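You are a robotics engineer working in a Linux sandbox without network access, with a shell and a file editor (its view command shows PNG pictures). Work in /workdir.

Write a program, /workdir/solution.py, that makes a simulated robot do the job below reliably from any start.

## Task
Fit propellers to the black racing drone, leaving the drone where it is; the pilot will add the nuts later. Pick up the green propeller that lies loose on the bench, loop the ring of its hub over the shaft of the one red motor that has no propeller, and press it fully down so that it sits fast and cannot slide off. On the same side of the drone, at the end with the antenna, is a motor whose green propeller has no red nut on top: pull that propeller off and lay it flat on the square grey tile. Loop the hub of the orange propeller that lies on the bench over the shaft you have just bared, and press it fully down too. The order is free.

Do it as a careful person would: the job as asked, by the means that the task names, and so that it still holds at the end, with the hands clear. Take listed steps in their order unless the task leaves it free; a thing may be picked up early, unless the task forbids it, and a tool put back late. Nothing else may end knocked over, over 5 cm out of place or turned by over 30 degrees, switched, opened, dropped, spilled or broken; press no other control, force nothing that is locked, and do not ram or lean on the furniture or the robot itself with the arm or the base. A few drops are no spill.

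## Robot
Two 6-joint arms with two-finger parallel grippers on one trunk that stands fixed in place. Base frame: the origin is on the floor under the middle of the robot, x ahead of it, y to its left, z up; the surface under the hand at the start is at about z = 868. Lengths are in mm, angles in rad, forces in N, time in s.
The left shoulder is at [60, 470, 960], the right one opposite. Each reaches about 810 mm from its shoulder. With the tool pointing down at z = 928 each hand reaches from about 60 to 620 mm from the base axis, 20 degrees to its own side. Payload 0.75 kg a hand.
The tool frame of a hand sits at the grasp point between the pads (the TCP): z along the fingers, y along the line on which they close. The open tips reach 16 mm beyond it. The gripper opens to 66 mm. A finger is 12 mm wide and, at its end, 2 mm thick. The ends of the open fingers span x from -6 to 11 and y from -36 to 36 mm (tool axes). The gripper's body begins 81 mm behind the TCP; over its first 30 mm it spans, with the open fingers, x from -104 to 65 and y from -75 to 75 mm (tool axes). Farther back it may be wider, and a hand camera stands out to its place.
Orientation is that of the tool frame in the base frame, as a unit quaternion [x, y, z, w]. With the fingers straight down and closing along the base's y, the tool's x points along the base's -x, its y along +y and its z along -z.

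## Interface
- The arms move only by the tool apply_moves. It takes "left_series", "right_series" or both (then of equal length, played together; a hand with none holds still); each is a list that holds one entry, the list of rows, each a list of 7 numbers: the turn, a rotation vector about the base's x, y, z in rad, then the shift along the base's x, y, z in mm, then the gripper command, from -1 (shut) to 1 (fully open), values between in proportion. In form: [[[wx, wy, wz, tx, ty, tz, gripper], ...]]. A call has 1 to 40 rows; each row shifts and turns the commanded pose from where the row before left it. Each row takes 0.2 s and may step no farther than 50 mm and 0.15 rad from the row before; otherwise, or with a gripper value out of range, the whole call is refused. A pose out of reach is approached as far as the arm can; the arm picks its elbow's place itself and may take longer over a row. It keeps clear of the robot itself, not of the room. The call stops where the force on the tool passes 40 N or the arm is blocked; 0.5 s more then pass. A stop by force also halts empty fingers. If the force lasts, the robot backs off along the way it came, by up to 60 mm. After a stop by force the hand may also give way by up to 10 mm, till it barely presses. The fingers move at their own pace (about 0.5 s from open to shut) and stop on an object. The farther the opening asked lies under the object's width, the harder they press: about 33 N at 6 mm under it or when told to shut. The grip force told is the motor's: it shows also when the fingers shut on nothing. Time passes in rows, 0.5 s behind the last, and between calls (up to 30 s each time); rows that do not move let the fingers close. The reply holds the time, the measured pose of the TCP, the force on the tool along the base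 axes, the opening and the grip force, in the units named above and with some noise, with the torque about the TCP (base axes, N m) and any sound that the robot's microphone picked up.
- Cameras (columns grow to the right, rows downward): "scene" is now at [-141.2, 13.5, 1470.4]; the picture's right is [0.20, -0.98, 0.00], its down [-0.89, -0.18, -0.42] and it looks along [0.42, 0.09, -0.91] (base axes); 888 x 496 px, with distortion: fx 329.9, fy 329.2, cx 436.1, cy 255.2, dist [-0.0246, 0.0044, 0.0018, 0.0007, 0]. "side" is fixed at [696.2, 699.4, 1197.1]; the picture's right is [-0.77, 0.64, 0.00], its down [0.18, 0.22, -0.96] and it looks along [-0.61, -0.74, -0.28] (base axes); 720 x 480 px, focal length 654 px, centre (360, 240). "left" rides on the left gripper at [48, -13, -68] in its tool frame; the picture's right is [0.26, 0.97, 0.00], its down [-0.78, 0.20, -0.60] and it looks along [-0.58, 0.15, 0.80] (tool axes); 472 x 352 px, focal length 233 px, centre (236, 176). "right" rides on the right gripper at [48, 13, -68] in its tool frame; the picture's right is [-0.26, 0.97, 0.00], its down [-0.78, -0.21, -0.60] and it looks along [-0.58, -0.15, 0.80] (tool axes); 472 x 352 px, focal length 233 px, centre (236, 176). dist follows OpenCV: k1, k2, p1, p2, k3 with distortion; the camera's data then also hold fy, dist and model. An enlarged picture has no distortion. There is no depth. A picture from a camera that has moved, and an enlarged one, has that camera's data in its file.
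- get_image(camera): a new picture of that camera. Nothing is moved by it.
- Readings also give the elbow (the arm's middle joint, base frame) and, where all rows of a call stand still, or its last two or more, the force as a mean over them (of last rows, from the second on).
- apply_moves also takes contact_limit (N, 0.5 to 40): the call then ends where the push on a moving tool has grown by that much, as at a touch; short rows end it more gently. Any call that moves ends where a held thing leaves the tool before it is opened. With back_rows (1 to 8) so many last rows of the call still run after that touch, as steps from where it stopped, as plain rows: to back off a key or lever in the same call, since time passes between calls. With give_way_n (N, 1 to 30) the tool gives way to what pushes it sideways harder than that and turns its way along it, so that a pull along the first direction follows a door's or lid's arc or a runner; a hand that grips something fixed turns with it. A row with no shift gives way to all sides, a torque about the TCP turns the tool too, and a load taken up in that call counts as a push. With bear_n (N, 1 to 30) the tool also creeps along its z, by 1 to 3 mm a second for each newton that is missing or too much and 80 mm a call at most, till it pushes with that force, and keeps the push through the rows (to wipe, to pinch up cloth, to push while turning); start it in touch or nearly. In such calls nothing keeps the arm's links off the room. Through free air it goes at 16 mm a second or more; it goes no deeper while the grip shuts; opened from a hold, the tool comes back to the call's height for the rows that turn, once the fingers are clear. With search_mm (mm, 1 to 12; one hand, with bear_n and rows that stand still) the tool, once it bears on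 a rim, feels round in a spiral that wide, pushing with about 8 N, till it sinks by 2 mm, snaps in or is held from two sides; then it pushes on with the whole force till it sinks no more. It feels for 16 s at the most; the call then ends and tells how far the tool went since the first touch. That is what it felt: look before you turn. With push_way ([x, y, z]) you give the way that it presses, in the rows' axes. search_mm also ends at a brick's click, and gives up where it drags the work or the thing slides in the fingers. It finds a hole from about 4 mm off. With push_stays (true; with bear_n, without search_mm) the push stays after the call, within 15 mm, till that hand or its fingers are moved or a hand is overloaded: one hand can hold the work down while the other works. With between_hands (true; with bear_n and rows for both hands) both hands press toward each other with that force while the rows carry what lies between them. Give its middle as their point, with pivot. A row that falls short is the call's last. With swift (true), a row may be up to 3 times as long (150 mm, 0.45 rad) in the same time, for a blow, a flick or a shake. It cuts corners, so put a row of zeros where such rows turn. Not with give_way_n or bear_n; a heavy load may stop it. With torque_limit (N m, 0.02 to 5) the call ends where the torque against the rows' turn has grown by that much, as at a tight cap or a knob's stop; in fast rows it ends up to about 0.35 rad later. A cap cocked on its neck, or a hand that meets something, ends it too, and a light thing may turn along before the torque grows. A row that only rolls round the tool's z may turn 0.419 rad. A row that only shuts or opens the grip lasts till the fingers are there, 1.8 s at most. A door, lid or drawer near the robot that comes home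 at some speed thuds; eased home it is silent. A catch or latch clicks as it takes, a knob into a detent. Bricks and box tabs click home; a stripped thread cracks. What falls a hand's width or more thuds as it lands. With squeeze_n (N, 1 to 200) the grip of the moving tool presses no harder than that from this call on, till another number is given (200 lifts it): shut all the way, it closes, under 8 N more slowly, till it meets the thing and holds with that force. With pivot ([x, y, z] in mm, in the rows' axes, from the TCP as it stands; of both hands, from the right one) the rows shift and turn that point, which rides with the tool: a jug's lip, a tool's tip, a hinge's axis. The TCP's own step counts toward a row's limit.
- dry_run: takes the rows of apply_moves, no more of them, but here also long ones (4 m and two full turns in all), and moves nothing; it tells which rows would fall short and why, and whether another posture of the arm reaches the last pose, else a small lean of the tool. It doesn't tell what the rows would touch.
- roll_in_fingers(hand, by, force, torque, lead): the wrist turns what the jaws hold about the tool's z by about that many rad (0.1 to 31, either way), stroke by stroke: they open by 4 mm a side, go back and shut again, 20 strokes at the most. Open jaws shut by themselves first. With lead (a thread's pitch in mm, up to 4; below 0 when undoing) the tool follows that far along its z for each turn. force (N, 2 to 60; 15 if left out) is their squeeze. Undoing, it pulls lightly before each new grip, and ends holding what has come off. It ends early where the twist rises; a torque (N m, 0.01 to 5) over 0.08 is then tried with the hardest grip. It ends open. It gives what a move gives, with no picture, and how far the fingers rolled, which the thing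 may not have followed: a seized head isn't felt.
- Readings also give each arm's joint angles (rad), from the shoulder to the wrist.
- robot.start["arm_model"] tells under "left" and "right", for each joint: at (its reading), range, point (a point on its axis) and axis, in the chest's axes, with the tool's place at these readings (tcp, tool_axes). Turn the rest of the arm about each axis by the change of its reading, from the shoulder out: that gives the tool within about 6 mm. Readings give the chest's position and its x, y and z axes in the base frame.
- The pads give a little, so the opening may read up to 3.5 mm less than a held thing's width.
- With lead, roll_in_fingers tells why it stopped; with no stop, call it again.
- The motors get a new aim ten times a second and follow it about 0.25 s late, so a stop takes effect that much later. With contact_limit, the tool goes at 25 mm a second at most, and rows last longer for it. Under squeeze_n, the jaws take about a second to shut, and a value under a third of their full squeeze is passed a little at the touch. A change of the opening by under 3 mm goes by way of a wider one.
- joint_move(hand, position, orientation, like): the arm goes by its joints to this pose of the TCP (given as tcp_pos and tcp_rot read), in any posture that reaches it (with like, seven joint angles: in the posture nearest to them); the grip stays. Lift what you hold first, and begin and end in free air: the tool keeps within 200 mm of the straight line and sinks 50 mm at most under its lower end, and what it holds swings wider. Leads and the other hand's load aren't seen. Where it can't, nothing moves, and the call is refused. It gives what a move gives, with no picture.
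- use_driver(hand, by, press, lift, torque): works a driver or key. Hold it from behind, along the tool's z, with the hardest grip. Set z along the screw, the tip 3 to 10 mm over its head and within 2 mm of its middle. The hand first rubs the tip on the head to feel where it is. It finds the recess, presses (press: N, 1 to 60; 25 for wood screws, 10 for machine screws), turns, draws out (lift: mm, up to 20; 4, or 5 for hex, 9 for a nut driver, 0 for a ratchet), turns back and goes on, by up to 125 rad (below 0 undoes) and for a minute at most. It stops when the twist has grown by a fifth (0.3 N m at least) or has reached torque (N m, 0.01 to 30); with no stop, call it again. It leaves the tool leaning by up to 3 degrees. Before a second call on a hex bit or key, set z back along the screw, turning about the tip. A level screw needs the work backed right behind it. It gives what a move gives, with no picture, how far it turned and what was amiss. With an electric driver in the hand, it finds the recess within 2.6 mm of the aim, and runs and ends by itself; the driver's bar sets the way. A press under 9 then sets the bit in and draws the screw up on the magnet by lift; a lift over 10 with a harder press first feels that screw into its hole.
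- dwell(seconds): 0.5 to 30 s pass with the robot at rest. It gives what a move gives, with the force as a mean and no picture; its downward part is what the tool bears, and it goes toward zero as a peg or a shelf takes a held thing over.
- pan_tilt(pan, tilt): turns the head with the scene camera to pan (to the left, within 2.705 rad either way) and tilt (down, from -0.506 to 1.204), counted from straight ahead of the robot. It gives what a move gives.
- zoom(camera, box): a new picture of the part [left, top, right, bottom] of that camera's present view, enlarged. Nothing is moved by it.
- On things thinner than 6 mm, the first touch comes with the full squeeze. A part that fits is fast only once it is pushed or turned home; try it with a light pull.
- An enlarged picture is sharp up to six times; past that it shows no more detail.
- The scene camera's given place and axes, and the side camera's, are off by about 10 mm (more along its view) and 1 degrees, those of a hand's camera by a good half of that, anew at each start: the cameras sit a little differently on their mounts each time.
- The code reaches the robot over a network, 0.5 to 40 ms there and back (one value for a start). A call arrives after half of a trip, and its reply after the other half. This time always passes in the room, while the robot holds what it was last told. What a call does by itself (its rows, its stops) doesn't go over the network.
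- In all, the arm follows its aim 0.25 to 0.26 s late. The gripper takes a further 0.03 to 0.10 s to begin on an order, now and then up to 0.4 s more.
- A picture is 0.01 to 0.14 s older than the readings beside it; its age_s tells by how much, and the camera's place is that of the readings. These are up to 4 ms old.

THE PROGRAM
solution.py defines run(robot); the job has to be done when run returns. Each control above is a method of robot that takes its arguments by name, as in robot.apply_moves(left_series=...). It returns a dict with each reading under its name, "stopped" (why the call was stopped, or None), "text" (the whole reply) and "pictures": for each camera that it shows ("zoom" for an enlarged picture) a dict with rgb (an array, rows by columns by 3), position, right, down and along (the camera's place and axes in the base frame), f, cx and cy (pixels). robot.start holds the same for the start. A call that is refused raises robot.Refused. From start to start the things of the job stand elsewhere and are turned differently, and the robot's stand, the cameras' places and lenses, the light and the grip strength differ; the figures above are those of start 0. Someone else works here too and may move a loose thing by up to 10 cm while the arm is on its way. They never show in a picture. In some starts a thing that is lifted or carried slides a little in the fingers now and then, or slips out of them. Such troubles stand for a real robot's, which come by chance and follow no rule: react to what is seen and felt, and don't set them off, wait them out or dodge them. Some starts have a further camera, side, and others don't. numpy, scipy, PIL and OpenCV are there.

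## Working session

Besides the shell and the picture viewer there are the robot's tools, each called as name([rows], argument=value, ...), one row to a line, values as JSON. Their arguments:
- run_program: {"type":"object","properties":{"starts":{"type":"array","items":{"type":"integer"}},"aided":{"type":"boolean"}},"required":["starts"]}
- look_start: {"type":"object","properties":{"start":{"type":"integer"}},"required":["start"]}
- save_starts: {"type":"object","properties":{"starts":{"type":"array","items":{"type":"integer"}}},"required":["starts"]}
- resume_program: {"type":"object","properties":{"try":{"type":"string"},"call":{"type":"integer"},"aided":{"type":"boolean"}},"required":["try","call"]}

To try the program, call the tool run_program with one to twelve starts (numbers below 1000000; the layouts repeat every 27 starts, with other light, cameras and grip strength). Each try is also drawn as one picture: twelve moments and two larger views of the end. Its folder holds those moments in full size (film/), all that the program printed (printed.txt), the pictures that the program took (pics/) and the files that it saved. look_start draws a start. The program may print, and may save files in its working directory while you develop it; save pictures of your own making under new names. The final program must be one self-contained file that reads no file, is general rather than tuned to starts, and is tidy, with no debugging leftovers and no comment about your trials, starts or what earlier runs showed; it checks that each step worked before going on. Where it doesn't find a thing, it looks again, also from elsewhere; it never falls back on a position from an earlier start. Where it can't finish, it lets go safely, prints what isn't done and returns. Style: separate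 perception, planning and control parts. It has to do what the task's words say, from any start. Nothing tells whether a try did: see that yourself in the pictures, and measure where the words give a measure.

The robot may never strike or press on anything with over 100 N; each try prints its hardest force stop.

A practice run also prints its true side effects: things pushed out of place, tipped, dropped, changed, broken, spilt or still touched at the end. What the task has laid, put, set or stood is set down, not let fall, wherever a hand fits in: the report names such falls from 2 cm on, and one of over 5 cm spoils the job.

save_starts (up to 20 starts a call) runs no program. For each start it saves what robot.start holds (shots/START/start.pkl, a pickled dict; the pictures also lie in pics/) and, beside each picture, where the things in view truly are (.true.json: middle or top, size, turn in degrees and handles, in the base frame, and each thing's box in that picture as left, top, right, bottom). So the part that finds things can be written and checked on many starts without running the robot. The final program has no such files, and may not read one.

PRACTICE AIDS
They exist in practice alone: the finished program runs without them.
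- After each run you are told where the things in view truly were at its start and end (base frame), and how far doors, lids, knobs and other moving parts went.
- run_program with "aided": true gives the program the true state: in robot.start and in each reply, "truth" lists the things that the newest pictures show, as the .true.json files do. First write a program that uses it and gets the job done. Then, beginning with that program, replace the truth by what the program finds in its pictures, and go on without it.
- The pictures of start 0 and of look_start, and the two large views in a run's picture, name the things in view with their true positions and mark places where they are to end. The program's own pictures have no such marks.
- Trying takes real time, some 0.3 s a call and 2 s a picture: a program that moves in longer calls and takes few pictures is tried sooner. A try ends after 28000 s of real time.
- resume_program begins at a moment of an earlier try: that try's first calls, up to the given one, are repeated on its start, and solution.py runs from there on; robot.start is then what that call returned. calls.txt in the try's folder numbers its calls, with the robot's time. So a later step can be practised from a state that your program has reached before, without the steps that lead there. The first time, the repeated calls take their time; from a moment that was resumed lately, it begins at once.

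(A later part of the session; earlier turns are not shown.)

run_program(starts=[16,18], aided=true)

```text
start 16: the program ran to its end; ended at 1046 s after 636 calls; force stops 0; side effects: none; picture: runs/033_start16/film.png
truly, at the start (base frame, mm): front left motor middle [183.0, 89.0, 889.0], turned to -0.0 degrees (shut 0.0, open 360.0); rear left propeller middle [310.0, -25.0, 901.0], turned -90.0 degrees; fireproof tile middle [299.0, 375.0, 871.0], turned -90.0 degrees; rear left motor middle [298.0, -30.0, 889.0], turned to -0.0 degrees (shut 0.0, open 360.0); drone antenna middle [404.0, 41.0, 940.0], turned -135.0 degrees; racing drone middle [321.0, 99.0, 887.0], turned -135.0 degrees; front left propeller middle [305.0, -172.0, 873.0], turned -30.0 degrees; drone battery socket middle [396.0, 11.0, 889.0], turned to -0.0 degrees (shut 0.0, open 25.0); rear right propeller nut middle [448.0, 112.0, 908.0], turned -90.0 degrees; front right propeller nut middle [357.0, 244.0, 905.0], turned -85.0 degrees; front right propeller middle [350.0, 255.0, 899.0], turned -85.0 degrees; rear right propeller middle [447.0, 98.0, 901.0], turned -90.0 degrees; front right motor middle [345.0, 239.0, 890.0], turned to -0.0 degrees (shut 0.0, open 360.0); rear right motor middle [448.0, 112.0, 889.0], turned to -0.0 degrees (shut 0.0, open 360.0); plywood strip middle [452.0, -133.0, 877.0], turned -117.0 degrees; anticlockwise spare propeller middle [339.0, -285.0, 873.0], turned -90.0 degrees
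truly, at the end (base frame, mm): front left motor middle [183.0, 89.0, 889.0], turned to -0.0 degrees (shut 0.0, open 360.0); rear left propeller middle [310.0, -25.0, 901.0], turned -90.0 degrees; fireproof tile middle [299.0, 375.0, 871.0], turned -90.0 degrees; rear left motor middle [298.0, -30.0, 889.0], turned to -0.0 degrees (shut 0.0, open 360.0); anticlockwise spare propeller middle [348.0, -415.0, 873.0], turned -113.0 degrees; flight battery middle [558.0, -371.0, 883.0], turned -91.0 degrees; white battery minus lead middle [559.0, -467.0, 872.0]; white battery plus lead middle [566.0, -467.0, 872.0]; front right propeller nut middle [357.0, 244.0, 905.0], turned -85.0 degrees; front right propeller middle [350.0, 255.0, 899.0], turned -85.0 degrees; front left propeller middle [305.0, -172.0, 873.0], turned -30.0 degrees; white battery plug middle [557.0, -540.0, 872.0], turned 179.0 degrees; front right motor middle [345.0, 239.0, 890.0], turned to -0.0 degrees (shut 0.0, open 360.0); tape measure middle [504.0, -196.0, 881.0], turned -114.0 degrees; orange battery minus lead middle [629.0, -427.0, 872.0]; flight battery middle [623.0, -331.0, 883.0], turned -88.0 degrees
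truly, parts that move: front left motor turns from 0 (shut) to 360 (open) degrees: -0 at the start, -0 to -0 on the way, -0 at the end; rear left motor turns from 0 (shut) to 360 (open) degrees: -0 at the start, -0 to -0 on the way, -0 at the end; drone battery socket turns from 0 (shut) to 25 (open) degrees: -0 at the start, -0 to -0 on the way, -0 at the end; front right motor turns from 0 (shut) to 360 (open) degrees: -0 at the start, -0 to -0 on the way, -0 at the end; rear right motor turns from 0 (shut) to 360 (open) degrees: -0 at the start, -0 to -0 on the way, -0 at the end; tape measure hook slides from 0 (shut) to 50 (open) mm: -0 at the start, -0 to -0 on the way, -0 at the end
9 30 1.2/0.9 w12.4 f12: 1.3/0.8 1.3/0.8 1.3/0.8 1.3/0.8 1.3/0.8 1.3/0.8
10.7 30 0.9/0.9 w12.4 f7: 0.2/1.1 0.2/1.1 0.3/1.1 0.2/1.1 d pose is now the measured one
7 30 0.3/0.4 w12.4 f16: 0.4/0.5 0.4/0.5 0.4/0.4 0.4/0.4 0.4/0.4 0.4/0.5
9 10 0.4/0.4 w12.4 f12: 0.5/0.4 0.5/1.0 0.4/1.0 0.5/1.0 0.4/1.0 0.5/1.0
10.7 10 0.7/0.8 w12.7 f6: 0.9/0.7 0.9/0.8 0.9/0.7 0.9/0.8 0.6/0.7 0.6/0.8
7 10 1.0/1.2 w12.2 f16: 0.9/1.2 0.9/1.2 0.8/1.2 0.3/1.0 0.3/1.0 0.3/1.0
END t=1046 calls 636 cpu 40
#213 STOP stopped in row 7 (right hand): the held thing left the tool; the comma; #213 TROUBLE the right arm was stopped: stopped in row 7 (right hand): th

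start 18: the program ran to its end; ended at 738 s after 481 calls; force stops 0; side effects: none; picture: runs/033_start18/film.png
truly, at the start (base frame, mm): front left motor middle [283.0, 89.0, 889.0], turned to -0.0 degrees (shut 0.0, open 360.0); rear left propeller middle [410.0, -25.0, 901.0], turned -90.0 degrees; fireproof tile middle [399.0, 375.0, 871.0], turned -90.0 degrees; rear left motor middle [398.0, -30.0, 889.0], turned to -0.0 degrees (shut 0.0, open 360.0); front left propeller middle [405.0, -172.0, 873.0], turned -30.0 degrees; racing drone middle [421.0, 99.0, 887.0], turned -135.0 degrees; anticlockwise spare propeller middle [439.0, -285.0, 873.0], turned -90.0 degrees; drone antenna middle [504.0, 41.0, 940.0], turned -135.0 degrees; front right motor middle [445.0, 239.0, 890.0], turned to -0.0 degrees (shut 0.0, open 360.0); front right propeller middle [450.0, 255.0, 899.0], turned -85.0 degrees; front right propeller nut middle [457.0, 244.0, 905.0], turned -85.0 degrees; drone battery socket middle [496.0, 11.0, 889.0], turned to -0.0 degrees (shut 0.0, open 25.0); plywood strip middle [552.0, -133.0, 877.0], turned -117.0 degrees; rear right propeller nut middle [548.0, 112.0, 908.0], turned -90.0 degrees; rear right propeller middle [547.0, 98.0, 901.0], turned -90.0 degrees; rear right motor middle [548.0, 112.0, 889.0], turned to -0.0 degrees (shut 0.0, open 360.0)
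truly, at the end (base frame, mm): front left motor middle [283.0, 89.0, 889.0], turned to -0.0 degrees (shut 0.0, open 360.0); rear left propeller middle [410.0, -25.0, 901.0], turned -90.0 degrees; fireproof tile middle [399.0, 375.0, 871.0], turned -90.0 degrees; rear left motor middle [398.0, -30.0, 889.0], turned to -0.0 degrees (shut 0.0, open 360.0); anticlockwise spare propeller middle [490.0, -294.0, 873.0], turned -104.0 degrees; tape measure middle [604.0, -196.0, 881.0], turned -114.0 degrees; front left propeller middle [405.0, -172.0, 873.0], turned -30.0 degrees; plywood strip middle [552.0, -133.0, 877.0], turned -117.0 degrees; flight battery middle [658.0, -371.0, 883.0], turned -91.0 degrees; masking tape roll middle [655.0, -128.0, 884.0], turned -90.0 degrees; flight battery middle [723.0, -331.0, 883.0], turned -88.0 degrees; front right propeller nut middle [457.0, 244.0, 905.0], turned -85.0 degrees; front right propeller middle [450.0, 255.0, 899.0], turned -85.0 degrees; front right motor middle [445.0, 239.0, 890.0], turned to -0.0 degrees (shut 0.0, open 360.0); orange battery minus lead middle [729.0, -427.0, 872.0]; orange battery plus lead middle [736.0, -427.0, 872.0]
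truly, parts that move: front left motor turns from 0 (shut) to 360 (open) degrees: -0 at the start, -0 to -0 on the way, -0 at the end; rear left motor turns from 0 (shut) to 360 (open) degrees: -0 at the start, -0 to -0 on the way, -0 at the end; front right motor turns from 0 (shut) to 360 (open) degrees: -0 at the start, -0 to -0 on the way, -0 at the end; drone battery socket turns from 0 (shut) to 25 (open) degrees: -0 at the start, -0 to -0 on the way, -0 at the end; rear right motor turns from 0 (shut) to 360 (open) degrees: -0 at the start, -0 to -0 on the way, -0 at the end; tape measure hook slides from 0 (shut) to 50 (open) mm: -0 at the start, -0 to -0 on the way, -0 at the end
9 30 1.1/0.8 w12.2 f16: 1.0/0.7 1.0/0.8 1.0/0.7 1.0/0.8 1.0/0.7 1.0/0.7
10.7 30 1.0/0.8 w12.4 f9: 1.0/0.8 1.0/0.8 0.9/0.8 0.9/0.8 0.9/0.8 1.0/0.8
7 30 1.2/0.9 w12.2 f20: 1.1/0.8 1.1/0.9 1.1/0.8 1.1/0.8 1.1/0.8 1.1/0.9
9 10 1.0/1.0 w12.2 f14: 1.0/1.0 1.0/1.0 1.0/1.0 1.0/1.1 1.0/1.0 1.0/1.0
10.7 10 0.9/1.0 w12.3 f10: 0.8/0.9 0.8/0.9 0.8/0.8 0.9/0.9 0.9/0.9 0.9/1.0
7 10 1.2/1.0 w12.2 f20: 1.1/1.0 1.2/1.1 1.2/1.1 1.2/1.1 1.2/1.1 1.2/1.1
END t=738 calls 481 cpu 29
```

```bash
cd /workdir; ls; wc -l fin/*.py; cat mk.sh; ls runs | tail -15
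```

```text
__pycache__
an1.py
an2.py
an3.py
an4.py
cr.py
dat.py
dv.py
e1.py
e2.py
ed.py
exp1.py
expA.py
fin
fin_v1
fin_v2
fv.py
gs.sh
kin.py
lay.py
lib0.py
lp.py
mk.sh
mont.py
pics
plot.py
runs
shots
show.py
sl.py
solution.py
src
start0
t1.py
t10.py
t11.py
t12.py
t13.py
t2.py
t3.py
t4.py
t5.py
t6.py
t7.py
t8.py
t9.py
tmp.py
v
  181 fin/p1_geom.py
  120 fin/p2_things.py
  218 fin/p3_fit.py
  102 fin/p4_spot.py
  108 fin/p5_survey.py
  137 fin/p6_plan.py
  237 fin/p7_control.py
  363 fin/p8_skills.py
  137 fin/p9_job.py
   82 fin/z_dev.py
 1685 total
#!/bin/sh
cd /workdir
if [ "$1" = final ]; then cat fin/p*.py > solution.py; else cat fin/p*.py fin/z_dev.py > solution.py; fi
python -c "import ast;ast.parse(open('solution.py').read())" && python -c "import solution" && wc -l solution.py
029_start0
030_start14
030_start15
030_start16
030_start17
031_start18
031_start19
031_start20
031_start21
031_start22
031_start23
032_start16
032_start22
033_start16
033_start18
```

```bash
cd /workdir; cat fin/p1_geom.py fin/p2_things.py
```

```text
"""Fits two propellers to a racing drone and lays the one taken off on the tile.

Lengths are in mm, angles in rad, forces in N.
"""
import contextlib
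import itertools
import re
from dataclasses import dataclass, replace

import cv2
import numpy as np
from scipy import ndimage, optimize
from scipy.spatial.transform import Rotation

# ======================================================================
# Geometry
# ======================================================================

UP = np.array([0.0, 0.0, 1.0])


class Trouble(Exception):
    """A step did not work out."""


def unit(v):
    return v / np.linalg.norm(v, axis=-1, keepdims=True)


def heading(angle):
    """The level unit vector(s) at this angle from the base's x."""
    return np.stack([np.cos(angle), np.sin(angle), np.zeros_like(angle, float)], -1)


def bearing(v):
    return np.arctan2(v[1], v[0])


def wrap(angle, period=2 * np.pi):
    return (angle + period / 2) % period - period / 2


def turn(rotvec):
    return Rotation.from_rotvec(rotvec).as_matrix()


def rotvec_of(matrix):
    return Rotation.from_matrix(matrix).as_rotvec()


def turn_between(a, b):
    """The smallest rotation that takes the unit vector a to b."""
    axis = np.cross(a, b)
    return turn(axis / np.sinc(np.arctan2(np.linalg.norm(axis), a @ b) / np.pi))


def angle_between(a, b):
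    return np.arctan2(np.linalg.norm(np.cross(a, b)), a @ b)


def tool_axes(yaw, lean=0.0):
    """Fingers down, the hand camera on the side `yaw`, the wrist leant to that side by `lean`."""
    side = heading(yaw)
    x = side * np.cos(lean) - UP * np.sin(lean)
    z = -UP * np.cos(lean) - side * np.sin(lean)
    return np.column_stack([x, np.cross(z, x), z])


@dataclass
class Pose:
    place: np.ndarray
    axes: np.ndarray
    quality: float = 0.0

    @property
    def axis(self):
        return self.axes[:, 2]

    def at(self, local):
        return self.place + np.asarray(local, float) @ self.axes.T

    def local(self, points):
        return (points - self.place) @ self.axes

    def carry(self, pose):
        """A pose given in this frame, in the base frame."""
        return replace(pose, place=self.at(pose.place), axes=self.axes @ pose.axes)

    def relate(self, pose):
        """A pose given in the base frame, in this frame."""
        return replace(pose, place=self.local(pose.place), axes=self.axes.T @ pose.axes)


def best_of(poses):
    return max(poses, key=lambda pose: pose.quality)


@dataclass
class View:
    """A pinhole camera, with the picture that it took if there is one."""
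    position: np.ndarray
    axes: np.ndarray        # columns: right, down, along
    f: float
    centre: np.ndarray
    size: np.ndarray
    rgb: np.ndarray = None
    clear: np.ndarray = None    # the pixels that nothing known is in front of

    @classmethod
    def of(cls, picture):
        axes = np.column_stack([picture[k] for k in ("right", "down", "along")])
        rgb = np.asarray(picture["rgb"], np.float32)
        return cls(np.array(picture["position"], float), Rotation.from_matrix(axes).as_matrix(),
                   picture["f"], np.array([picture["cx"], picture["cy"]]),
                   np.array(rgb.shape[1::-1]), rgb, np.pad(np.ones(np.array(rgb.shape[:2]) - 6, np.uint8), 3))

    def project(self, points):
        local = (points - self.position) @ self.axes
        return self.centre + self.f * local[..., :2] / np.maximum(local[..., 2:], 1.0)

    def ray(self, pixels):
        flat = (np.asarray(pixels) - self.centre) / self.f
        return np.concatenate([flat, np.ones_like(flat[..., :1])], -1) @ self.axes.T

    def on_level(self, pixels, z):
        ray = self.ray(pixels)
        return self.position + ray * (z - self.position[2]) / ray[..., 2:]

    def scale(self, point):
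        """Pixels per mm at this point."""
        return self.f / ((point - self.position) @ self.axes[:, 2])

    def shows(self, pixels):
        cells = np.clip(pixels, 0, self.size - 1).astype(int)
        return self.clear[cells[..., 1], cells[..., 0]] > 0

    def behind(self, bodies):
        """This view without what these convex bodies hide."""
        clear = self.clear.copy()
        for points in bodies:
            hull = cv2.convexHull(np.clip(self.project(points), -2e4, 2e4).astype(np.int32))
            cv2.fillConvexPoly(clear, hull, 0)
            cv2.polylines(clear, [hull], True, 0, 6)
        return replace(self, clear=clear)

    def without(self, tint):
        """This view without what has this tint."""
        tinted = cv2.dilate((tint(cv2.blur(self.rgb, (3, 3))) > 0.5).astype(np.uint8), np.ones((5, 5), np.uint8))
        return replace(self, clear=self.clear * (1 - tinted))


class Chain:
    """The kinematics of one arm."""

    def __init__(self, model, chest, chest_axes):
        self.used = [i for i, (low, high) in enumerate(model["range"]) if high > low]
        axes = np.array(chest_axes, float)
        self.zero = np.array(model["at"])[self.used]
        self.limits = np.array(model["range"])[self.used]
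        self.points = np.array(model["point"])[self.used] @ axes + chest
        self.axes = unit(np.array(model["axis"])[self.used] @ axes)
        self.tcp = np.array(model["tcp"]) @ axes + chest
        self.tool = Rotation.from_matrix((np.array(model["tool_axes"]) @ axes).T).as_matrix()
        self.shoulder, elbow, wrist = self.points[[1, 2, 4]]
        self.span = np.linalg.norm(elbow - self.shoulder) + np.linalg.norm(wrist - elbow)
        self.hand_length = np.linalg.norm(self.tcp - wrist)

    def forward(self, q):
        """The TCP, the tool's axes and the Jacobian at these joint angles."""
        rot, shift, axes, points = np.eye(3), np.zeros(3), [], []
        for axis, point, angle in zip(self.axes, self.points, q - self.zero):
            axes.append(rot @ axis)
            points.append(rot @ point + shift)
            step = turn(axis * angle)
            shift = shift + rot @ (point - step @ point)
            rot = rot @ step
        tcp, axes = rot @ self.tcp + shift, np.array(axes)
        return tcp, rot @ self.tool, np.vstack([np.cross(axes, tcp - points).T, axes.T])

    def spare_reach(self, tcp, axes):
        return self.span - np.linalg.norm(tcp - self.hand_length * axes[:, 2] - self.shoulder)


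# ======================================================================
# The things of the job
# ======================================================================

BENCH = 868.0

# A propeller's frame lies in the underside of its hub, with x along a blade.
HUB_RADIUS, HUB_HEIGHT, HUB_CHAMFER, BORE_RADIUS = 6.67, 6.87, 0.3, 2.55
HUB_MIDDLE = np.array([0.0, 0.0, HUB_HEIGHT / 2])
BLADE_SPACING = 2 * np.pi / 3
BLADE_SWEEP = np.radians(6)
# Distance along the blade; offset and height of its leading edge; the same of its trailing edge.
BLADE = np.array([[5.4, 3.4, 4.7, -4.6, 3.0], [8.8, 3.5, 5.2, -5.7, 2.3], [12.8, 3.5, 6.6, -8.5, 0.8],
                  [16.7, 3.5, 7.7, -11.4, 0.1], [20.6, 3.5, 7.8, -12.4, 0.0], [27.5, 3.3, 8.2, -12.5, 0.4],
                  [35.3, 2.7, 8.2, -11.4, 2.2], [43.2, 2.1, 8.1, -10.7, 3.6], [51.0, 0.9, 8.0, -10.5, 4.5],
                  [56.9, -0.8, 7.9, -10.8, 5.2], [60.8, -3.9, 7.6, -11.2, 5.9]])

# A motor's frame lies in the upper rim of its bell.
RIM_LEVEL = BENCH + 27.7
SHAFT_TOP = np.array([0.0, 0.0, 17.0])
SEAT = np.array([0.0, 0.0, 1.2])
SHAFT_DOT = 1.12
MOTOR_SPACING, HALF_TRACK = 165.0, 107.0     # between the motors of one side, and from them to the middle
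ANTENNA_LEVEL = BENCH + 104.0

# The tile's frame lies in the middle of its top.
TILE_SIDE, TILE_THICKNESS = 130.0, 7.0

# A hand's frame has the tool's axes and lies between the very ends of the fingers.
FINGERTIPS = np.array([0.0, 0.0, 16.0])
FULL_OPENING = 66.0


def chroma(rgb):
    rgb = np.asarray(rgb, np.float32)
    return (rgb + 6.0) / (rgb.sum(-1, keepdims=True) + 18.0)


def ramp(value, low, high):
    return np.clip((value - low) / (high - low), 0, 1)


def greenness(rgb):
    return ramp(chroma(rgb)[..., 1], 0.355, 0.39)


def deep_greenness(rgb):
    colour = chroma(rgb)
    return ramp(colour[..., 1] - colour[..., 0], 0.14, 0.26) * greenness(rgb)


def orangeness(rgb):
    colour = chroma(rgb)
    return ramp(colour[..., 0], 0.44, 0.5) * ramp(colour[..., 1] - colour[..., 2], 0.08, 0.14)


def redness(rgb):
    colour = chroma(rgb)
    return ramp(colour[..., 0] - colour[..., 1], 0.12, 0.22) * ramp(colour[..., 1] - colour[..., 2], 0.08, 0.03)


def dullness(rgb):
    return ramp(np.abs(chroma(rgb) - 1 / 3).sum(-1), 0.3, 0.2)


@dataclass(frozen=True)
class Paint:
    name: str
    hub: tuple
    blade: tuple
    tint: callable


GREEN = Paint("green", (25, 175, 90), (150, 180, 70), greenness)
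ORANGE = Paint("orange", (200, 92, 25), (175, 105, 25), orangeness)
MOTOR_RED = (130, 40, 50)


@dataclass
class Propeller(Pose):
    paint: Paint = GREEN
    sense: int = 1          # which of the two mirror images it is


def revolve(*profile):
    """Points on circles about z, one for each (radius, height)."""
    ring = heading(np.linspace(0, 2 * np.pi, 72, endpoint=False))
    return np.vstack([radius * ring + height * UP for radius, height in profile])


HUB_BODY = revolve((HUB_RADIUS - HUB_CHAMFER, 0), (HUB_RADIUS, HUB_CHAMFER),
                   (HUB_RADIUS, HUB_HEIGHT - HUB_CHAMFER), (HUB_RADIUS - HUB_CHAMFER, HUB_HEIGHT))
BELL_BODY = revolve((13.09, 0), (13.68, -1.47), (13.68, -14.46))
SHAFT_BODY = revolve((2.44, 1.07), (2.44, 15.05), (2.0, SHAFT_TOP[2]))


def blade_edges(along, sense, inset=0.0):
    """Points on both edges of the blade that lies along x, `inset` inside them."""
    lead, lead_z, trail, trail_z = (np.interp(along, BLADE[:, 0], BLADE[:, k]) for k in range(1, 5))
    chord = lead - trail
    return np.vstack([np.column_stack([along, sense * (trail + chord * share), trail_z + (lead_z - trail_z) * share])
                      for share in (1 - inset / chord, inset / chord)])


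def propeller_bodies(propeller):
    """Convex pieces that make up the propeller."""
    pieces = [blade_edges(along, propeller.sense) for along in (BLADE[:4, 0], BLADE[3:, 0])]
    blades = [piece @ turn(UP * k * BLADE_SPACING).T for k in range(3) for piece in pieces]
    return [propeller.at(points) for points in [HUB_BODY, *blades]]


def finger_bodies(width, length):
    """The last `length` of both fingers at this opening, in the hand's frame."""
    end = [(x, y, 0) for x in (-5.05, 5.05) for y in (0, 1.5)]
    root = [(x, y, -length) for x in (-5.05 - 0.39 * length, 5.05 + 0.195 * length)
            for y in (0.09 * length, 1.5 + 0.46 * length)]
    finger = np.array(end + root) + [0, width / 2, 0]
    return [finger, finger * [1, -1, 1]]
```

```bash
cd /workdir; cat fin/p3_fit.py
```

```text
# ======================================================================
# Perception: fitting outlines
# ======================================================================

def sample(image, pixels):
    """The image's values at these pixel positions, interpolated."""
    flat = (np.asarray(pixels, np.float32) - 0.5).reshape(-1, 2)
    padded = np.resize(flat, (-(-len(flat) // 1024), 1024, 2))
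    values = cv2.remap(image, padded, None, cv2.INTER_LINEAR, borderMode=cv2.BORDER_REPLICATE)
    return values.reshape(-1, *image.shape[2:])[:len(flat)].reshape(*pixels.shape[:-1], *image.shape[2:])


def blur(image, sigma):
    return cv2.GaussianBlur(image, (0, 0), float(sigma))


def any_edge(inside, outside):
    return np.linalg.norm(inside - outside, axis=-1) / ((inside + outside).mean(-1) + 60.0)


def faint_edge(inside, outside):
    return 5.0 * any_edge(inside, outside)


def dark_inside(inside, outside):
    return 1.7 * np.maximum((outside - inside).mean(-1), 0) / ((inside + outside).mean(-1) + 30.0)


def coloured_inside(colour):
    def cue(inside, outside):
        inner, outer = (np.linalg.norm(chroma(side) - chroma(colour), axis=-1) for side in (inside, outside))
        return 3.0 * np.maximum(outer - inner, 0)
    return cue


@dataclass
class Part:
    """A convex piece of a thing, and how its outline shows in a picture."""
    points: np.ndarray
    cue: callable
    weight: float = 1.0
    above: float = -np.inf      # only the outline above this height is a real one


def outline(view, part, pose, spacing=3.0):
    """Points of the part that lie on its outline in this view, their pixels and outward normals."""
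    pixels = view.project(pose.at(part.points))
    hull = cv2.convexHull(pixels.astype(np.float32), returnPoints=False)[:, 0]
    hull = np.r_[hull, hull[0]]
    sides = np.diff(pixels[hull], axis=0) + 1e-9
    along = np.r_[0, np.cumsum(np.linalg.norm(sides, axis=1))]
    stops = np.linspace(0, along[-1], int(np.clip(along[-1] / spacing, 16, 240)), endpoint=False)
    side = np.searchsorted(along, stops, "right") - 1
    share = ((stops - along[side]) / np.diff(along)[side])[:, None]
    local = part.points[hull[side]] * (1 - share) + part.points[hull[side + 1]] * share
    normals = unit(sides[side, ::-1] * [1, -1])
    pixels = view.project(pose.at(local))
    good = view.shows(pixels) & (local[:, 2] > part.above)
    return local[good], pixels[good], normals[good]


def edge_strength(image, cue, pixels, normals, gap):
    return cue(sample(image, pixels - gap * normals), sample(image, pixels + gap * normals))


def search_pose(view, parts, pose, reach, depth):
    """The place within `reach` across the view and `depth` along it where the outlines match best."""
    span = reach * view.scale(pose.place)
    step = max(1.5, span / 14)
    image = blur(view.rgb, 0.55 * step)
    ticks = np.arange(-14, 15) * step
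    ticks = ticks[abs(ticks) <= abs(span) + 1e-6]
    shifts = np.stack(np.meshgrid(ticks, ticks), -1).reshape(-1, 1, 2)
    sight = unit(pose.place - view.position)
    found = []
    for farther in np.linspace(-depth, depth, 7 if depth > 5 else 3):
        trial = replace(pose, place=pose.place + farther * sight)
        score, total = np.zeros(len(shifts)), 1e-6
        for part in parts:
            _, pixels, normals = outline(view, part, trial, 2 * step)
            if len(pixels):
                strength = edge_strength(image, part.cue, pixels + shifts, normals, step)
                score += part.weight * np.tanh(strength / 0.25).sum(1)
                total += part.weight * len(pixels)
        best = np.argmax(score)
        place = trial.place + view.axes[:, :2] @ shifts[best, 0] / view.scale(trial.place)
        found.append(replace(pose, place=place, quality=score[best] / total))
    return best_of(found)


def find_edges(image, cue, pixels, normals, reach):
    """How far along each normal the edge lies, and how much to trust it."""
    offsets = np.arange(-reach - 1, reach + 1.01, 0.5)
    points = pixels[:, None] + offsets[:, None] * normals[:, None]
    strength = edge_strength(image, cue, points, normals[:, None], 1.25)
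    peak = np.argmax((strength * np.exp(-0.5 * (offsets / (1.3 * reach)) ** 2))[:, 2:-2], 1) + 2
    change = edge_strength(image, lambda a, b: ((a - b) ** 2).sum(-1), points, normals[:, None], 0.75)
    found = offsets[peak]
    for _ in range(3):
        mass = change * np.exp(-0.5 * ((offsets - found[:, None]) / 1.2) ** 2) + 1e-9
        found = (mass * offsets).sum(1) / mass.sum(1)
    return found, np.tanh(strength[np.arange(len(peak)), peak] / 0.15)


def edge_equations(view, image, part, pose, reach):
    """For each outline point: how it moves with the pose, its miss, its trust and its weight."""
    local, pixels, normals = outline(view, part, pose)
    if not len(local):
        return np.zeros((0, 9))
    arms = local @ pose.axes.T
    motions = [*np.eye(3), *(np.cross(axis, arms) * 0.01 for axis in pose.axes.T)]
    moves = [((view.project(pose.place + arms + 0.1 * motion) - pixels) * normals).sum(1) * 10 for motion in motions]
    return np.column_stack([*moves, *find_edges(image, part.cue, pixels, normals, reach),
                            np.full(len(local), part.weight)])


def refine_pose(sights, pose, tilt=0.0, spin=0.0, reaches=(6, 4, 3, 2.5, 2.5, 2.5)):
    """Moves the pose until its outlines lie on the edges; `tilt` and `spin` are how unsure its axes are."""
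    images = [blur(view.rgb, 0.8) for view, _ in sights]
    stiffness = np.diag([0.02] * 3 + [8e-4 / max(unsure, 1e-5) ** 2 for unsure in (tilt, tilt, spin)])
    turned = np.zeros(3)
    for reach in reaches:
        table = np.vstack([edge_equations(view, image, part, pose, reach)
                           for (view, parts), image in zip(sights, images) for part in parts])
        if len(table) < 20:
            return replace(pose, quality=0.0)
        rows, (misses, trust, weights) = table[:, :6], table[:, 6:].T
        step = np.zeros(6)
        for _ in range(8):
            weight = weights * trust / (1 + ((misses - rows @ step) / (0.25 * reach)) ** 2) ** 2
            step = np.linalg.solve(rows.T @ (rows * weight[:, None]) + stiffness,
                                   rows.T @ (weight * misses) - stiffness @ np.r_[0, 0, 0, turned])
        turned += step[3:]
        pose = replace(pose, place=pose.place + step[:3], axes=pose.axes @ turn(step[3:] * 0.01),
                       quality=np.average(trust * (abs(misses - rows @ step) < 1.0), weights=weights))
    return pose


def hub_parts(paint):
    return [Part(HUB_BODY, coloured_inside(paint.hub)),
            Part(HUB_BODY[HUB_BODY[:, 2] > HUB_MIDDLE[2]], any_edge, 0.4),
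            Part(revolve((BORE_RADIUS, HUB_HEIGHT)), any_edge, 0.7)]


BELL_PARTS = [Part(BELL_BODY, coloured_inside(MOTOR_RED)),
              Part(revolve((11.24, 0)), dark_inside, 0.7),
              Part(revolve((13.09, 0)), any_edge, 0.3)]
SHAFT_PARTS = [Part(SHAFT_BODY, any_edge), Part(revolve((SHAFT_DOT, SHAFT_TOP[2])), dark_inside, 2.0)]
TILE_PARTS = [Part(np.array([(x, y, 0.0) for x in (-1, 1) for y in (-1, 1)]) * TILE_SIDE / 2, faint_edge)]


def fit_hub(view, guess, reach, depth, tilt):
    parts = hub_parts(guess.paint)
    pose = refine_pose([(view, parts)], search_pose(view, parts, guess, reach, depth))
    return refine_pose([(view, parts)], pose, tilt)


def fit_bell(view, guess, reach, depth, tilt):
    return refine_pose([(view, BELL_PARTS)], search_pose(view, BELL_PARTS, guess, reach, depth), tilt)


def fit_motor(view, guess, reach, depth, tilt):
    bell = fit_bell(view, guess, reach, depth, tilt)
    return refine_pose([(view, BELL_PARTS + SHAFT_PARTS)], bell, tilt, reaches=(9, 6, 4, 3, 2.5, 2.5))


def fit_fingers(wide, wide_width, near, near_width):
    """Where the fingertips are, from a view of the open and one of the nearly shut fingers."""
    sights = [(view, [Part(body, dark_inside, above=-11.5) for body in finger_bodies(width, 12)])
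              for view, width in ((wide, wide_width), (near, near_width))]
    pose = search_pose(*sights[0], Pose(np.zeros(3), np.eye(3)), 13, 15)
    pose = refine_pose(sights[:1], search_pose(*sights[0], pose, 3, 3), reaches=(8, 6, 4, 3))
    return refine_pose(sights, search_pose(*sights[1], pose, 1.5, 0), reaches=(6, 4, 3, 3))


def fit_blades(view, hub):
    """The propeller with this hub, turned so that its blades lie on those in the view."""
    colours = chroma(blur(view.rgb, 0.5 * view.scale(hub.place)))
    likeness = -np.linalg.norm(colours - chroma(hub.paint.blade), axis=-1)
    angles = np.radians(np.arange(0, 360, 0.5))
    turns = turn(angles[:, None] * UP)
    found = []
    for sense in (1, -1):
        inner, outer = (view.project(hub.at(blade_edges(np.arange(10, 58, 1.5), sense, inset) @ turns.swapaxes(1, 2)))
                        for inset in (1.2, -1.2))
        seen = view.shows(inner) & view.shows(outer)
        votes = np.tanh((sample(likeness, inner) - sample(likeness, outer)) / 0.05) * seen
        score = votes.sum(1).reshape(3, -1).sum(0) / (seen.sum(1).reshape(3, -1).sum(0) + 10)
        score = ndimage.gaussian_filter1d(score, 2, mode="wrap")
        found.append(replace(hub, axes=hub.axes @ turns[score.argmax()], sense=sense, quality=score.max()))
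    return best_of(found)


def fit_shaft_top(view, motor, reach=2.5):
    """The motor shifted so that its shaft ends in the black dot seen, which also shows through a hub's bore."""
    grey = blur(view.rgb.mean(-1), 1.0)
    top = motor.at(SHAFT_TOP)
    ticks = np.arange(-reach, reach + 0.01, 0.05)
    shifts = np.stack(np.meshgrid(ticks, ticks), -1) @ motor.axes[:, :2].T
    ring = heading(np.linspace(0, 2 * np.pi, 40, endpoint=False)) @ motor.axes.T
    middles = view.project(top + shifts)[:, :, None] - view.project(top)
    inner, outer = (sample(grey, middles + view.project(top + (SHAFT_DOT + side) * ring)) for side in (-0.17, 0.17))
    score = ndimage.gaussian_filter(np.tanh(2.5 * (outer - inner) / (outer + inner + 20)).mean(-1), 1.5)
    best = np.unravel_index(score.argmax(), score.shape)
    return replace(motor, place=motor.place + shifts[best], quality=score[best])


def track_motor(view, hub, motor):
    """The motor as seen round and through a hub that is held over it; its quality is that of the shaft's dot."""
    dot = fit_shaft_top(view, motor, 2.0)
    if dot.quality > 0.7:
        return dot
    bell = fit_bell(view.behind(propeller_bodies(hub)), motor, 5, 0, 0.0)
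    if bell.quality > 0.35:
        motor = replace(motor, place=view.on_level(view.project(bell.place), motor.place[2]))
    return best_of([replace(motor, quality=0.33), fit_shaft_top(view, motor, 1.3)])
```

```bash
cd /workdir; cat fin/p4_spot.py fin/p5_survey.py fin/p6_plan.py
```

```text
# ======================================================================
# Perception: spotting things in a wide view
# ======================================================================

WORKSPACE = np.array([[80.0, -680.0], [760.0, 680.0]])


class PlanView:
    """What a view shows of one level, redrawn as seen from straight above."""
    STEP = 2.0

    def __init__(self, view, level):
        corners = view.on_level(np.array([(0, 0), (0, 1), (1, 0), (1, 1)]) * view.size, level)[:, :2]
        low, high = np.clip([corners.min(0), corners.max(0)], *WORKSPACE)
        ticks = [np.arange(a, b + 20, self.STEP) for a, b in zip(low, high)]
        self.points = np.stack(np.meshgrid(*ticks, [level], indexing="ij"), -1)[:, :, 0]
        pixels = view.project(self.points)
        self.seen = view.shows(pixels).astype(np.float32)
        self.rgb = sample(blur(view.rgb, 0.4 * self.STEP * view.scale(self.points.mean((0, 1)))), pixels)

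    def tinted(self, tint):
        return tint(self.rgb) * self.seen

    def peaks(self, score, least, apart):
        """The cells where the score has a peak, the highest first."""
        score, found = score.copy(), []
        while score.max() > least:
            cell = np.unravel_index(score.argmax(), score.shape)
            found.append(cell)
            score[np.linalg.norm(self.points - self.points[cell], axis=-1) < apart] = -np.inf
        return found


def spot_patches(view, level, tint, radius, least):
    """Places where a disc of this radius is filled to at least this share with the tint."""
    plan = PlanView(view, level)
    share = blur(plan.tinted(tint), 0.6 * radius / plan.STEP)
    return [Pose(plan.points[cell], np.eye(3), share[cell]) for cell in plan.peaks(share, least, 3 * radius)]


def spot_propellers(view, level, paint):
    """Three-bladed shapes of this paint, taking the undersides of their hubs to be on this level."""
    plan = PlanView(view, level + HUB_MIDDLE[2])
    tinted = plan.tinted(paint.tint)
    core = blur(tinted, 1.5)
    cells = np.argwhere(core > 0.4)
    if not len(cells):
        return []
    angles = np.radians(np.arange(0, 360, 5))
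    spokes = heading(angles)[:, None, 1::-1] * np.arange(11, 52, 5)[:, None] / plan.STEP
    pixels = cells[:, None, None, ::-1] + 0.5 + spokes
    filled = (sample(tinted, pixels).sum(2) + 0.3) / (sample(plan.seen, pixels).sum(2) + 1)
    blades = ndimage.maximum_filter1d(filled, 3, mode="wrap").reshape(len(cells), 3, -1)
    gaps = np.roll(ndimage.uniform_filter1d(filled, 9, mode="wrap"), 12, 1).reshape(len(cells), 3, -1)
    match = (blades.min(1) + 2 * blades.mean(1)) / 3 - 2 * gaps.mean(1)
    score = np.zeros_like(core)
    score[tuple(cells.T)] = match.max(1)
    score = blur(score, 1.0)
    return [Propeller(plan.points[cell] - HUB_MIDDLE, np.eye(3), score[cell], paint)
            for cell in plan.peaks(score, 0.3, 35)]


def spot_tile(view, levels):
    """The plain grey square of the tile's size that stands out best on any of these levels."""
    plans = [PlanView(view, level) for level in levels]
    return best_of(square_in(plan, angle) for plan in plans for angle in np.radians(np.arange(0, 90, 3)))


def square_in(plan, angle):
    """The best plain grey square with its sides at this angle."""
    half, length = round(TILE_SIDE / 2 / plan.STEP), 13
    shape = np.array(plan.seen.shape[::-1])
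    size = int(np.hypot(*shape))
    warp = cv2.getRotationMatrix2D(((shape - 1) / 2).tolist(), -np.degrees(angle), 1)
    warp[:, 2] += (size - shape) / 2
    light = np.log(plan.rgb + 8)
    layers = np.dstack([light.mean(-1), 3 * (light[..., 0] - light[..., 2]), plan.seen, dullness(plan.rgb)])
    turned = cv2.warpAffine(layers, warp, (size, size))
    seen = cv2.erode(turned[..., 2], np.ones((3, 3)))
    sides, clutter = [], (1 - turned[..., 3]) * seen
    for across, along in ((0, 1), (1, 0)):
        slope = np.gradient(turned[..., :2], axis=across) * seen[..., None]
        slope = ndimage.uniform_filter1d(slope - ndimage.uniform_filter1d(slope, 9, across), length, along)
        line = np.tanh((slope ** 2).sum(-1) / 0.025 ** 2) * seen
        clutter = clutter + line
        line = ndimage.gaussian_filter1d(ndimage.maximum_filter1d(line, 3, across), 1.0, across)
        line = ndimage.uniform_filter1d(line + 0.4 * (1 - seen), 2 * half - length, along)
        sides += [np.roll(line, shift, across) for shift in (-half, half)]
    clutter = ndimage.uniform_filter(clutter + 0.3 * (1 - seen), 2 * half - 10)
    score = (np.min(sides, 0) + np.mean(sides, 0)) / 2 - clutter
    row, column = np.unravel_index(score.argmax(), score.shape)
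    cell = cv2.invertAffineTransform(warp) @ [column, row, 1]
    return Pose(plan.points[0, 0] + np.r_[cell[::-1], 0] * plan.STEP, turn(UP * angle), score[row, column])


def share_of(view, tint, points):
    """How much of these points shows the tint."""
    pixels = view.project(points)
    seen = view.shows(pixels)
    return float((tint(sample(view.rgb, pixels)) * seen).sum() / (seen.sum() + 1))


# ======================================================================
# Perception: telling the things of the job apart
# ======================================================================

def apart(a, b):
    """The level distance between two poses."""
    return np.linalg.norm((a.place - b.place)[:2])


def nearest(poses, guess, within):
    return min((pose for pose in poses if apart(pose, guess) < within), key=lambda pose: apart(pose, guess),
               default=None)


def distinct(poses):
    """These poses without the poorer sightings of the same thing."""
    kept = []
    for pose in sorted(poses, key=lambda pose: -pose.quality):
        if nearest(kept, pose, 25) is None:
            kept.append(pose)
    return kept


def propellers_in(view, paint, mounted):
    """The propellers in this view that are on a motor, or else those that are not."""
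    level = RIM_LEVEL + SEAT[2] if mounted else BENCH
    around_hub = revolve((9, 0), (11, -3), (13, 0), (13, -6))
    return [propeller for propeller in spot_propellers(view, level, paint)
            if (share_of(view, redness, propeller.at(around_hub)) > 0.08) == mounted]


def bare_motors_in(view):
    """Red patches of a motor's size on the motors' level that have no propeller on them."""
    hub_top = revolve((3.5, 8), (5.5, 8), (12, 6), (20, 6))
    motors = [replace(patch, place=patch.place + 5 * UP) for patch in spot_patches(view, RIM_LEVEL - 5, redness, 13, 0.2)]
    return [motor for motor in motors
            if max(share_of(view, paint.tint, motor.at(hub_top)) for paint in (GREEN, ORANGE)) < 0.2]


def nutless_share(view, propeller):
    """How much of the hub's top is in sight, which a nut would cover."""
    hub = fit_hub(view, propeller, 8, 15, 0.0)
    return hub.quality * share_of(view, deep_greenness, hub.at(revolve((3.6, HUB_HEIGHT), (5.4, HUB_HEIGHT))))


@dataclass
class Drone:
    front: Pose             # the motor that has no propeller at first
    rear: Pose              # the motor whose propeller has no nut
    antenna: np.ndarray

    @property
    def middle(self):
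        across = unit(np.cross(UP, self.rear.place - self.front.place))
        side = np.sign(across @ (self.antenna - self.rear.place))
        return (self.front.place + self.rear.place) / 2 + side * HALF_TRACK * across


def find_drone(views, zoom):
    """The two motors of the job and the antenna, or None; `zoom` gives a close view of a place."""
    propellers = distinct(found for view in views for found in propellers_in(view, GREEN, mounted=True))
    motors = distinct(found for view in views for found in bare_motors_in(view))
    antennas = [found for view in views for found in spot_patches(view, ANTENNA_LEVEL, deep_greenness, 12, 0.35)]
    pairs = []
    for motor, propeller in itertools.product(motors, propellers):
        antenna = nearest(antennas, propeller, MOTOR_SPACING + 25)
        if abs(apart(motor, propeller) - MOTOR_SPACING) < 25 and antenna:
            bare = fit_motor(zoom(motor.place), motor, 10, 15, 0.0).quality
            nutless = nutless_share(zoom(propeller.place), propeller)
            if bare > 0.5 and nutless > 0.25:
                rear = Pose(propeller.place - SEAT, np.eye(3))
                pairs.append((bare * nutless, Drone(motor, rear, antenna.place)))
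    return max(pairs, key=lambda pair: pair[0])[1] if pairs else None


def find_tile(views):
    tile = best_of(spot_tile(view.without(greenness), [BENCH + TILE_THICKNESS]) for view in views)
    return tile if tile.quality > 0.6 else None


def trace_tile(view, guess):
    """The tile as measured in a hand's view if it lies near the guess, or None."""
    view = view.without(greenness)
    tile = refine_pose([(view, TILE_PARTS)], search_pose(view, TILE_PARTS, guess, 20, 10), 0.1, 0.05, (8, 6, 4, 3, 3))
    return tile if tile.quality > 0.6 else None


def fit_tile(view):
    """The tile as measured in a hand's view wherever it lies, or None."""
    spotted = spot_tile(view.without(greenness), BENCH + TILE_THICKNESS + np.array([-9.0, 0.0, 9.0]))
    return trace_tile(view, spotted) if spotted.quality > 0.3 else None


def find_bare_motor(views, guess):
    return nearest([found for view in views for found in bare_motors_in(view)], guess, 40)


def find_propeller_for(views, paint, motor, goal, others):
    """The propeller of this paint on the motor, or else the loose one nearest its goal that is none of the others."""
    mounted, loose = (distinct(found for view in views for found in propellers_in(view, paint, on_motor))
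                      for on_motor in (True, False))
    on_motor = nearest(mounted, motor, 40)
    if on_motor:
        return on_motor, True
    lying = nearest([found for found in loose if not nearest(others, found, 30)], goal, np.inf)
    return (lying, False) if lying else None


# ======================================================================
# Planning
# ======================================================================

# The wrist leans back, so that the hand camera looks down through the hub's bore.
LEAN = np.radians(-30)
# A roll is the hand's yaw, counted from the line from its shoulder; the wrist cannot roll through zero.
LEAST_ROLL = np.radians(10)
EASY_ROLL = np.radians(22)
MOST_SKEW = np.radians(10)
MOST_TILT = np.radians(9)

HOLD_OPENING, READY_OPENING, CLEAR_OPENING = 9.0, 17.0, 26.0
GRIP_HEIGHT = 3.3                           # of the fingertips over the hub's underside
GRIP_POINT = np.array([-0.7, 0.0, 0.0])     # where their edge crosses the hub's axis
GRIPPER_BOX = np.array([[-104.0, -75.0, -250.0], [65.0, 75.0, -97.0]])
ANTENNA_CLEARANCE = 32.0

HOVER_LEVEL = BENCH + 115.0
# A propeller is carried low and gently, so that it lands close by if it slips.
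CARRY_LEVEL = RIM_LEVEL + 43.0
CARRY_PACE = 15.0


def at_level(place, level):
    return np.r_[place[:2], level]


def yaw_of(hand):
    return bearing(hand.axes[:, 1]) + np.pi / 2


def roll_of(chain, hand):
    return wrap(yaw_of(hand) - bearing(hand.place - chain.shoulder))


def easy_pose(chain, place, side):
    """The hand at this place, rolled a little to the side +1 or -1."""
    return Pose(place, tool_axes(bearing(place - chain.shoulder) + side * EASY_ROLL, LEAN))


def hover_pose(chain, place, level, side, back, aside=0.0):
    """The hand above and behind a place, from where its camera sees that place clear of the fingers."""
    hand = easy_pose(chain, at_level(place, level), side)
    return replace(hand, place=hand.place - back * heading(yaw_of(hand)) + aside * hand.axes[:, 1])


def parking_pose(chain, side, outward=0.0):
    """The hand high up and out of the head camera's view of the work."""
    inward = -np.sign(chain.shoulder[1])
    return easy_pose(chain, chain.shoulder + [270, inward * (170 - outward), 160], side)


def stops_between(start, goal, drone):
    """Stops that keep a load over the bench: a motor may overhang its edge, while the drone's middle does not."""
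    if np.linalg.norm((goal - start)[:2]) < 125:
        return []
    outer, inner = sorted((start, goal), key=lambda place: place[0])
    beside = outer[1] + np.clip(inner[1] - outer[1], -70, 70)
    return [np.array([max(outer[0], drone.middle[0] - 10), beside, CARRY_LEVEL])]


def spare_reach(chain, hand):
    return chain.spare_reach(hand.at(-FINGERTIPS), hand.axes)


def reach_margin(chain, places):
    return min(spare_reach(chain, easy_pose(chain, place, 1)) for place in places)


def grip_pose(propeller, yaw, height):
    """The hand about the hub, at this yaw in the propeller's frame and this height over its underside."""
    axes = tool_axes(yaw, LEAN)
    return propeller.carry(Pose(height * UP - axes @ GRIP_POINT, axes))


def choose_grip(chain, propeller, antenna, side, switch):
    """The yaw, in the propeller's frame, that puts the fingers between the blades with the arm most at ease.

    A roll to the other side than `side` counts as `switch` more.
    """
    options = []
    for gap in (np.arange(3) + 0.5) * BLADE_SPACING + propeller.sense * BLADE_SWEEP:
        for skew in np.linspace(-MOST_SKEW, MOST_SKEW, 21):
            hand = grip_pose(propeller, gap + skew, GRIP_HEIGHT)
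            roll, obstacle = roll_of(chain, hand), hand.local(antenna)
            clearance = np.linalg.norm(obstacle - np.clip(obstacle, *GRIPPER_BOX))
            effort = abs(roll) + 8 * abs(skew) + (switch if roll * side < 0 else 0)
            if abs(roll) > LEAST_ROLL and clearance > ANTENNA_CLEARANCE and spare_reach(chain, hand) > 10:
                options.append((effort, gap + skew))
    effort, yaw = min(options, default=(np.inf, None))
    if effort == np.inf:
        raise Trouble(f"no grip on the {propeller.paint.name} propeller can be reached")
    return yaw


def grip_error(held):
    """Where the fingertips' edge crosses a hub in the hand's frame: off along and across them, and too high."""
    height = -held.place[2] / held.axis[2]
    return np.r_[held.at(height * UP)[:2] - GRIP_POINT[:2], height - GRIP_HEIGHT]


def sits_well(held):
    along, _, high = grip_error(held)
    return abs(along) < 4.0 and high < 3.2 and angle_between(held.axis, tool_axes(0.0, LEAN)[2]) < MOST_TILT


def seen_through_gap(held, eye, out, depth):
    """In the hand's frame, the spot `depth` under the held hub that the eye sees between two blades, `out` from it."""
    gaps = heading((np.arange(3) + 0.5) * BLADE_SPACING - held.sense * BLADE_SWEEP) @ held.axes.T
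    sight = held.at(HUB_MIDDLE) + out * gaps[np.argmax(gaps[:, 0])] - eye
    return replace(held, place=eye + sight * (held.at(-depth * UP) - eye).dot(held.axis) / sight.dot(held.axis))


def delivery_pose(hand, held, place, axis):
    """The hand, turned a little so that the hub that it holds lies at this place and along this axis."""
    tilt = rotvec_of(turn_between(hand.axes @ held.axis, axis))
    axes = turn(tilt / max(1.0, np.linalg.norm(tilt) / MOST_TILT)) @ hand.axes
    return Pose(place - axes @ held.place, axes)


def path_rows(chain, start, goal, pace):
    """Turns and shifts of the TCP that take the hand along a straight line, rolling the way that it can."""
    yaw = roll_of(chain, goal) % (2 * np.pi) - roll_of(chain, start) % (2 * np.pi)
    yaw += wrap(bearing(goal.place - chain.shoulder) - bearing(start.place - chain.shoulder))
    if abs(wrap(yaw)) < 0.3 and abs(roll_of(chain, start)) < LEAST_ROLL:
        yaw = wrap(yaw)
    rest = rotvec_of(start.axes.T @ turn(-yaw * UP) @ goal.axes)
    length = np.linalg.norm(goal.place - start.place)
    count = int(max(length / pace, (abs(yaw) + np.linalg.norm(rest)) / 0.13)) + 1
    poses = [Pose(start.place + share * (goal.place - start.place),
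                  turn(share * yaw * UP) @ start.axes @ turn(share * rest))
             for share in np.r_[np.arange(count), count - 0.3, count] / count]
    return [np.r_[rotvec_of(b.axes @ a.axes.T), b.at(-FINGERTIPS) - a.at(-FINGERTIPS)]
            for a, b in zip(poses, poses[1:])]
```

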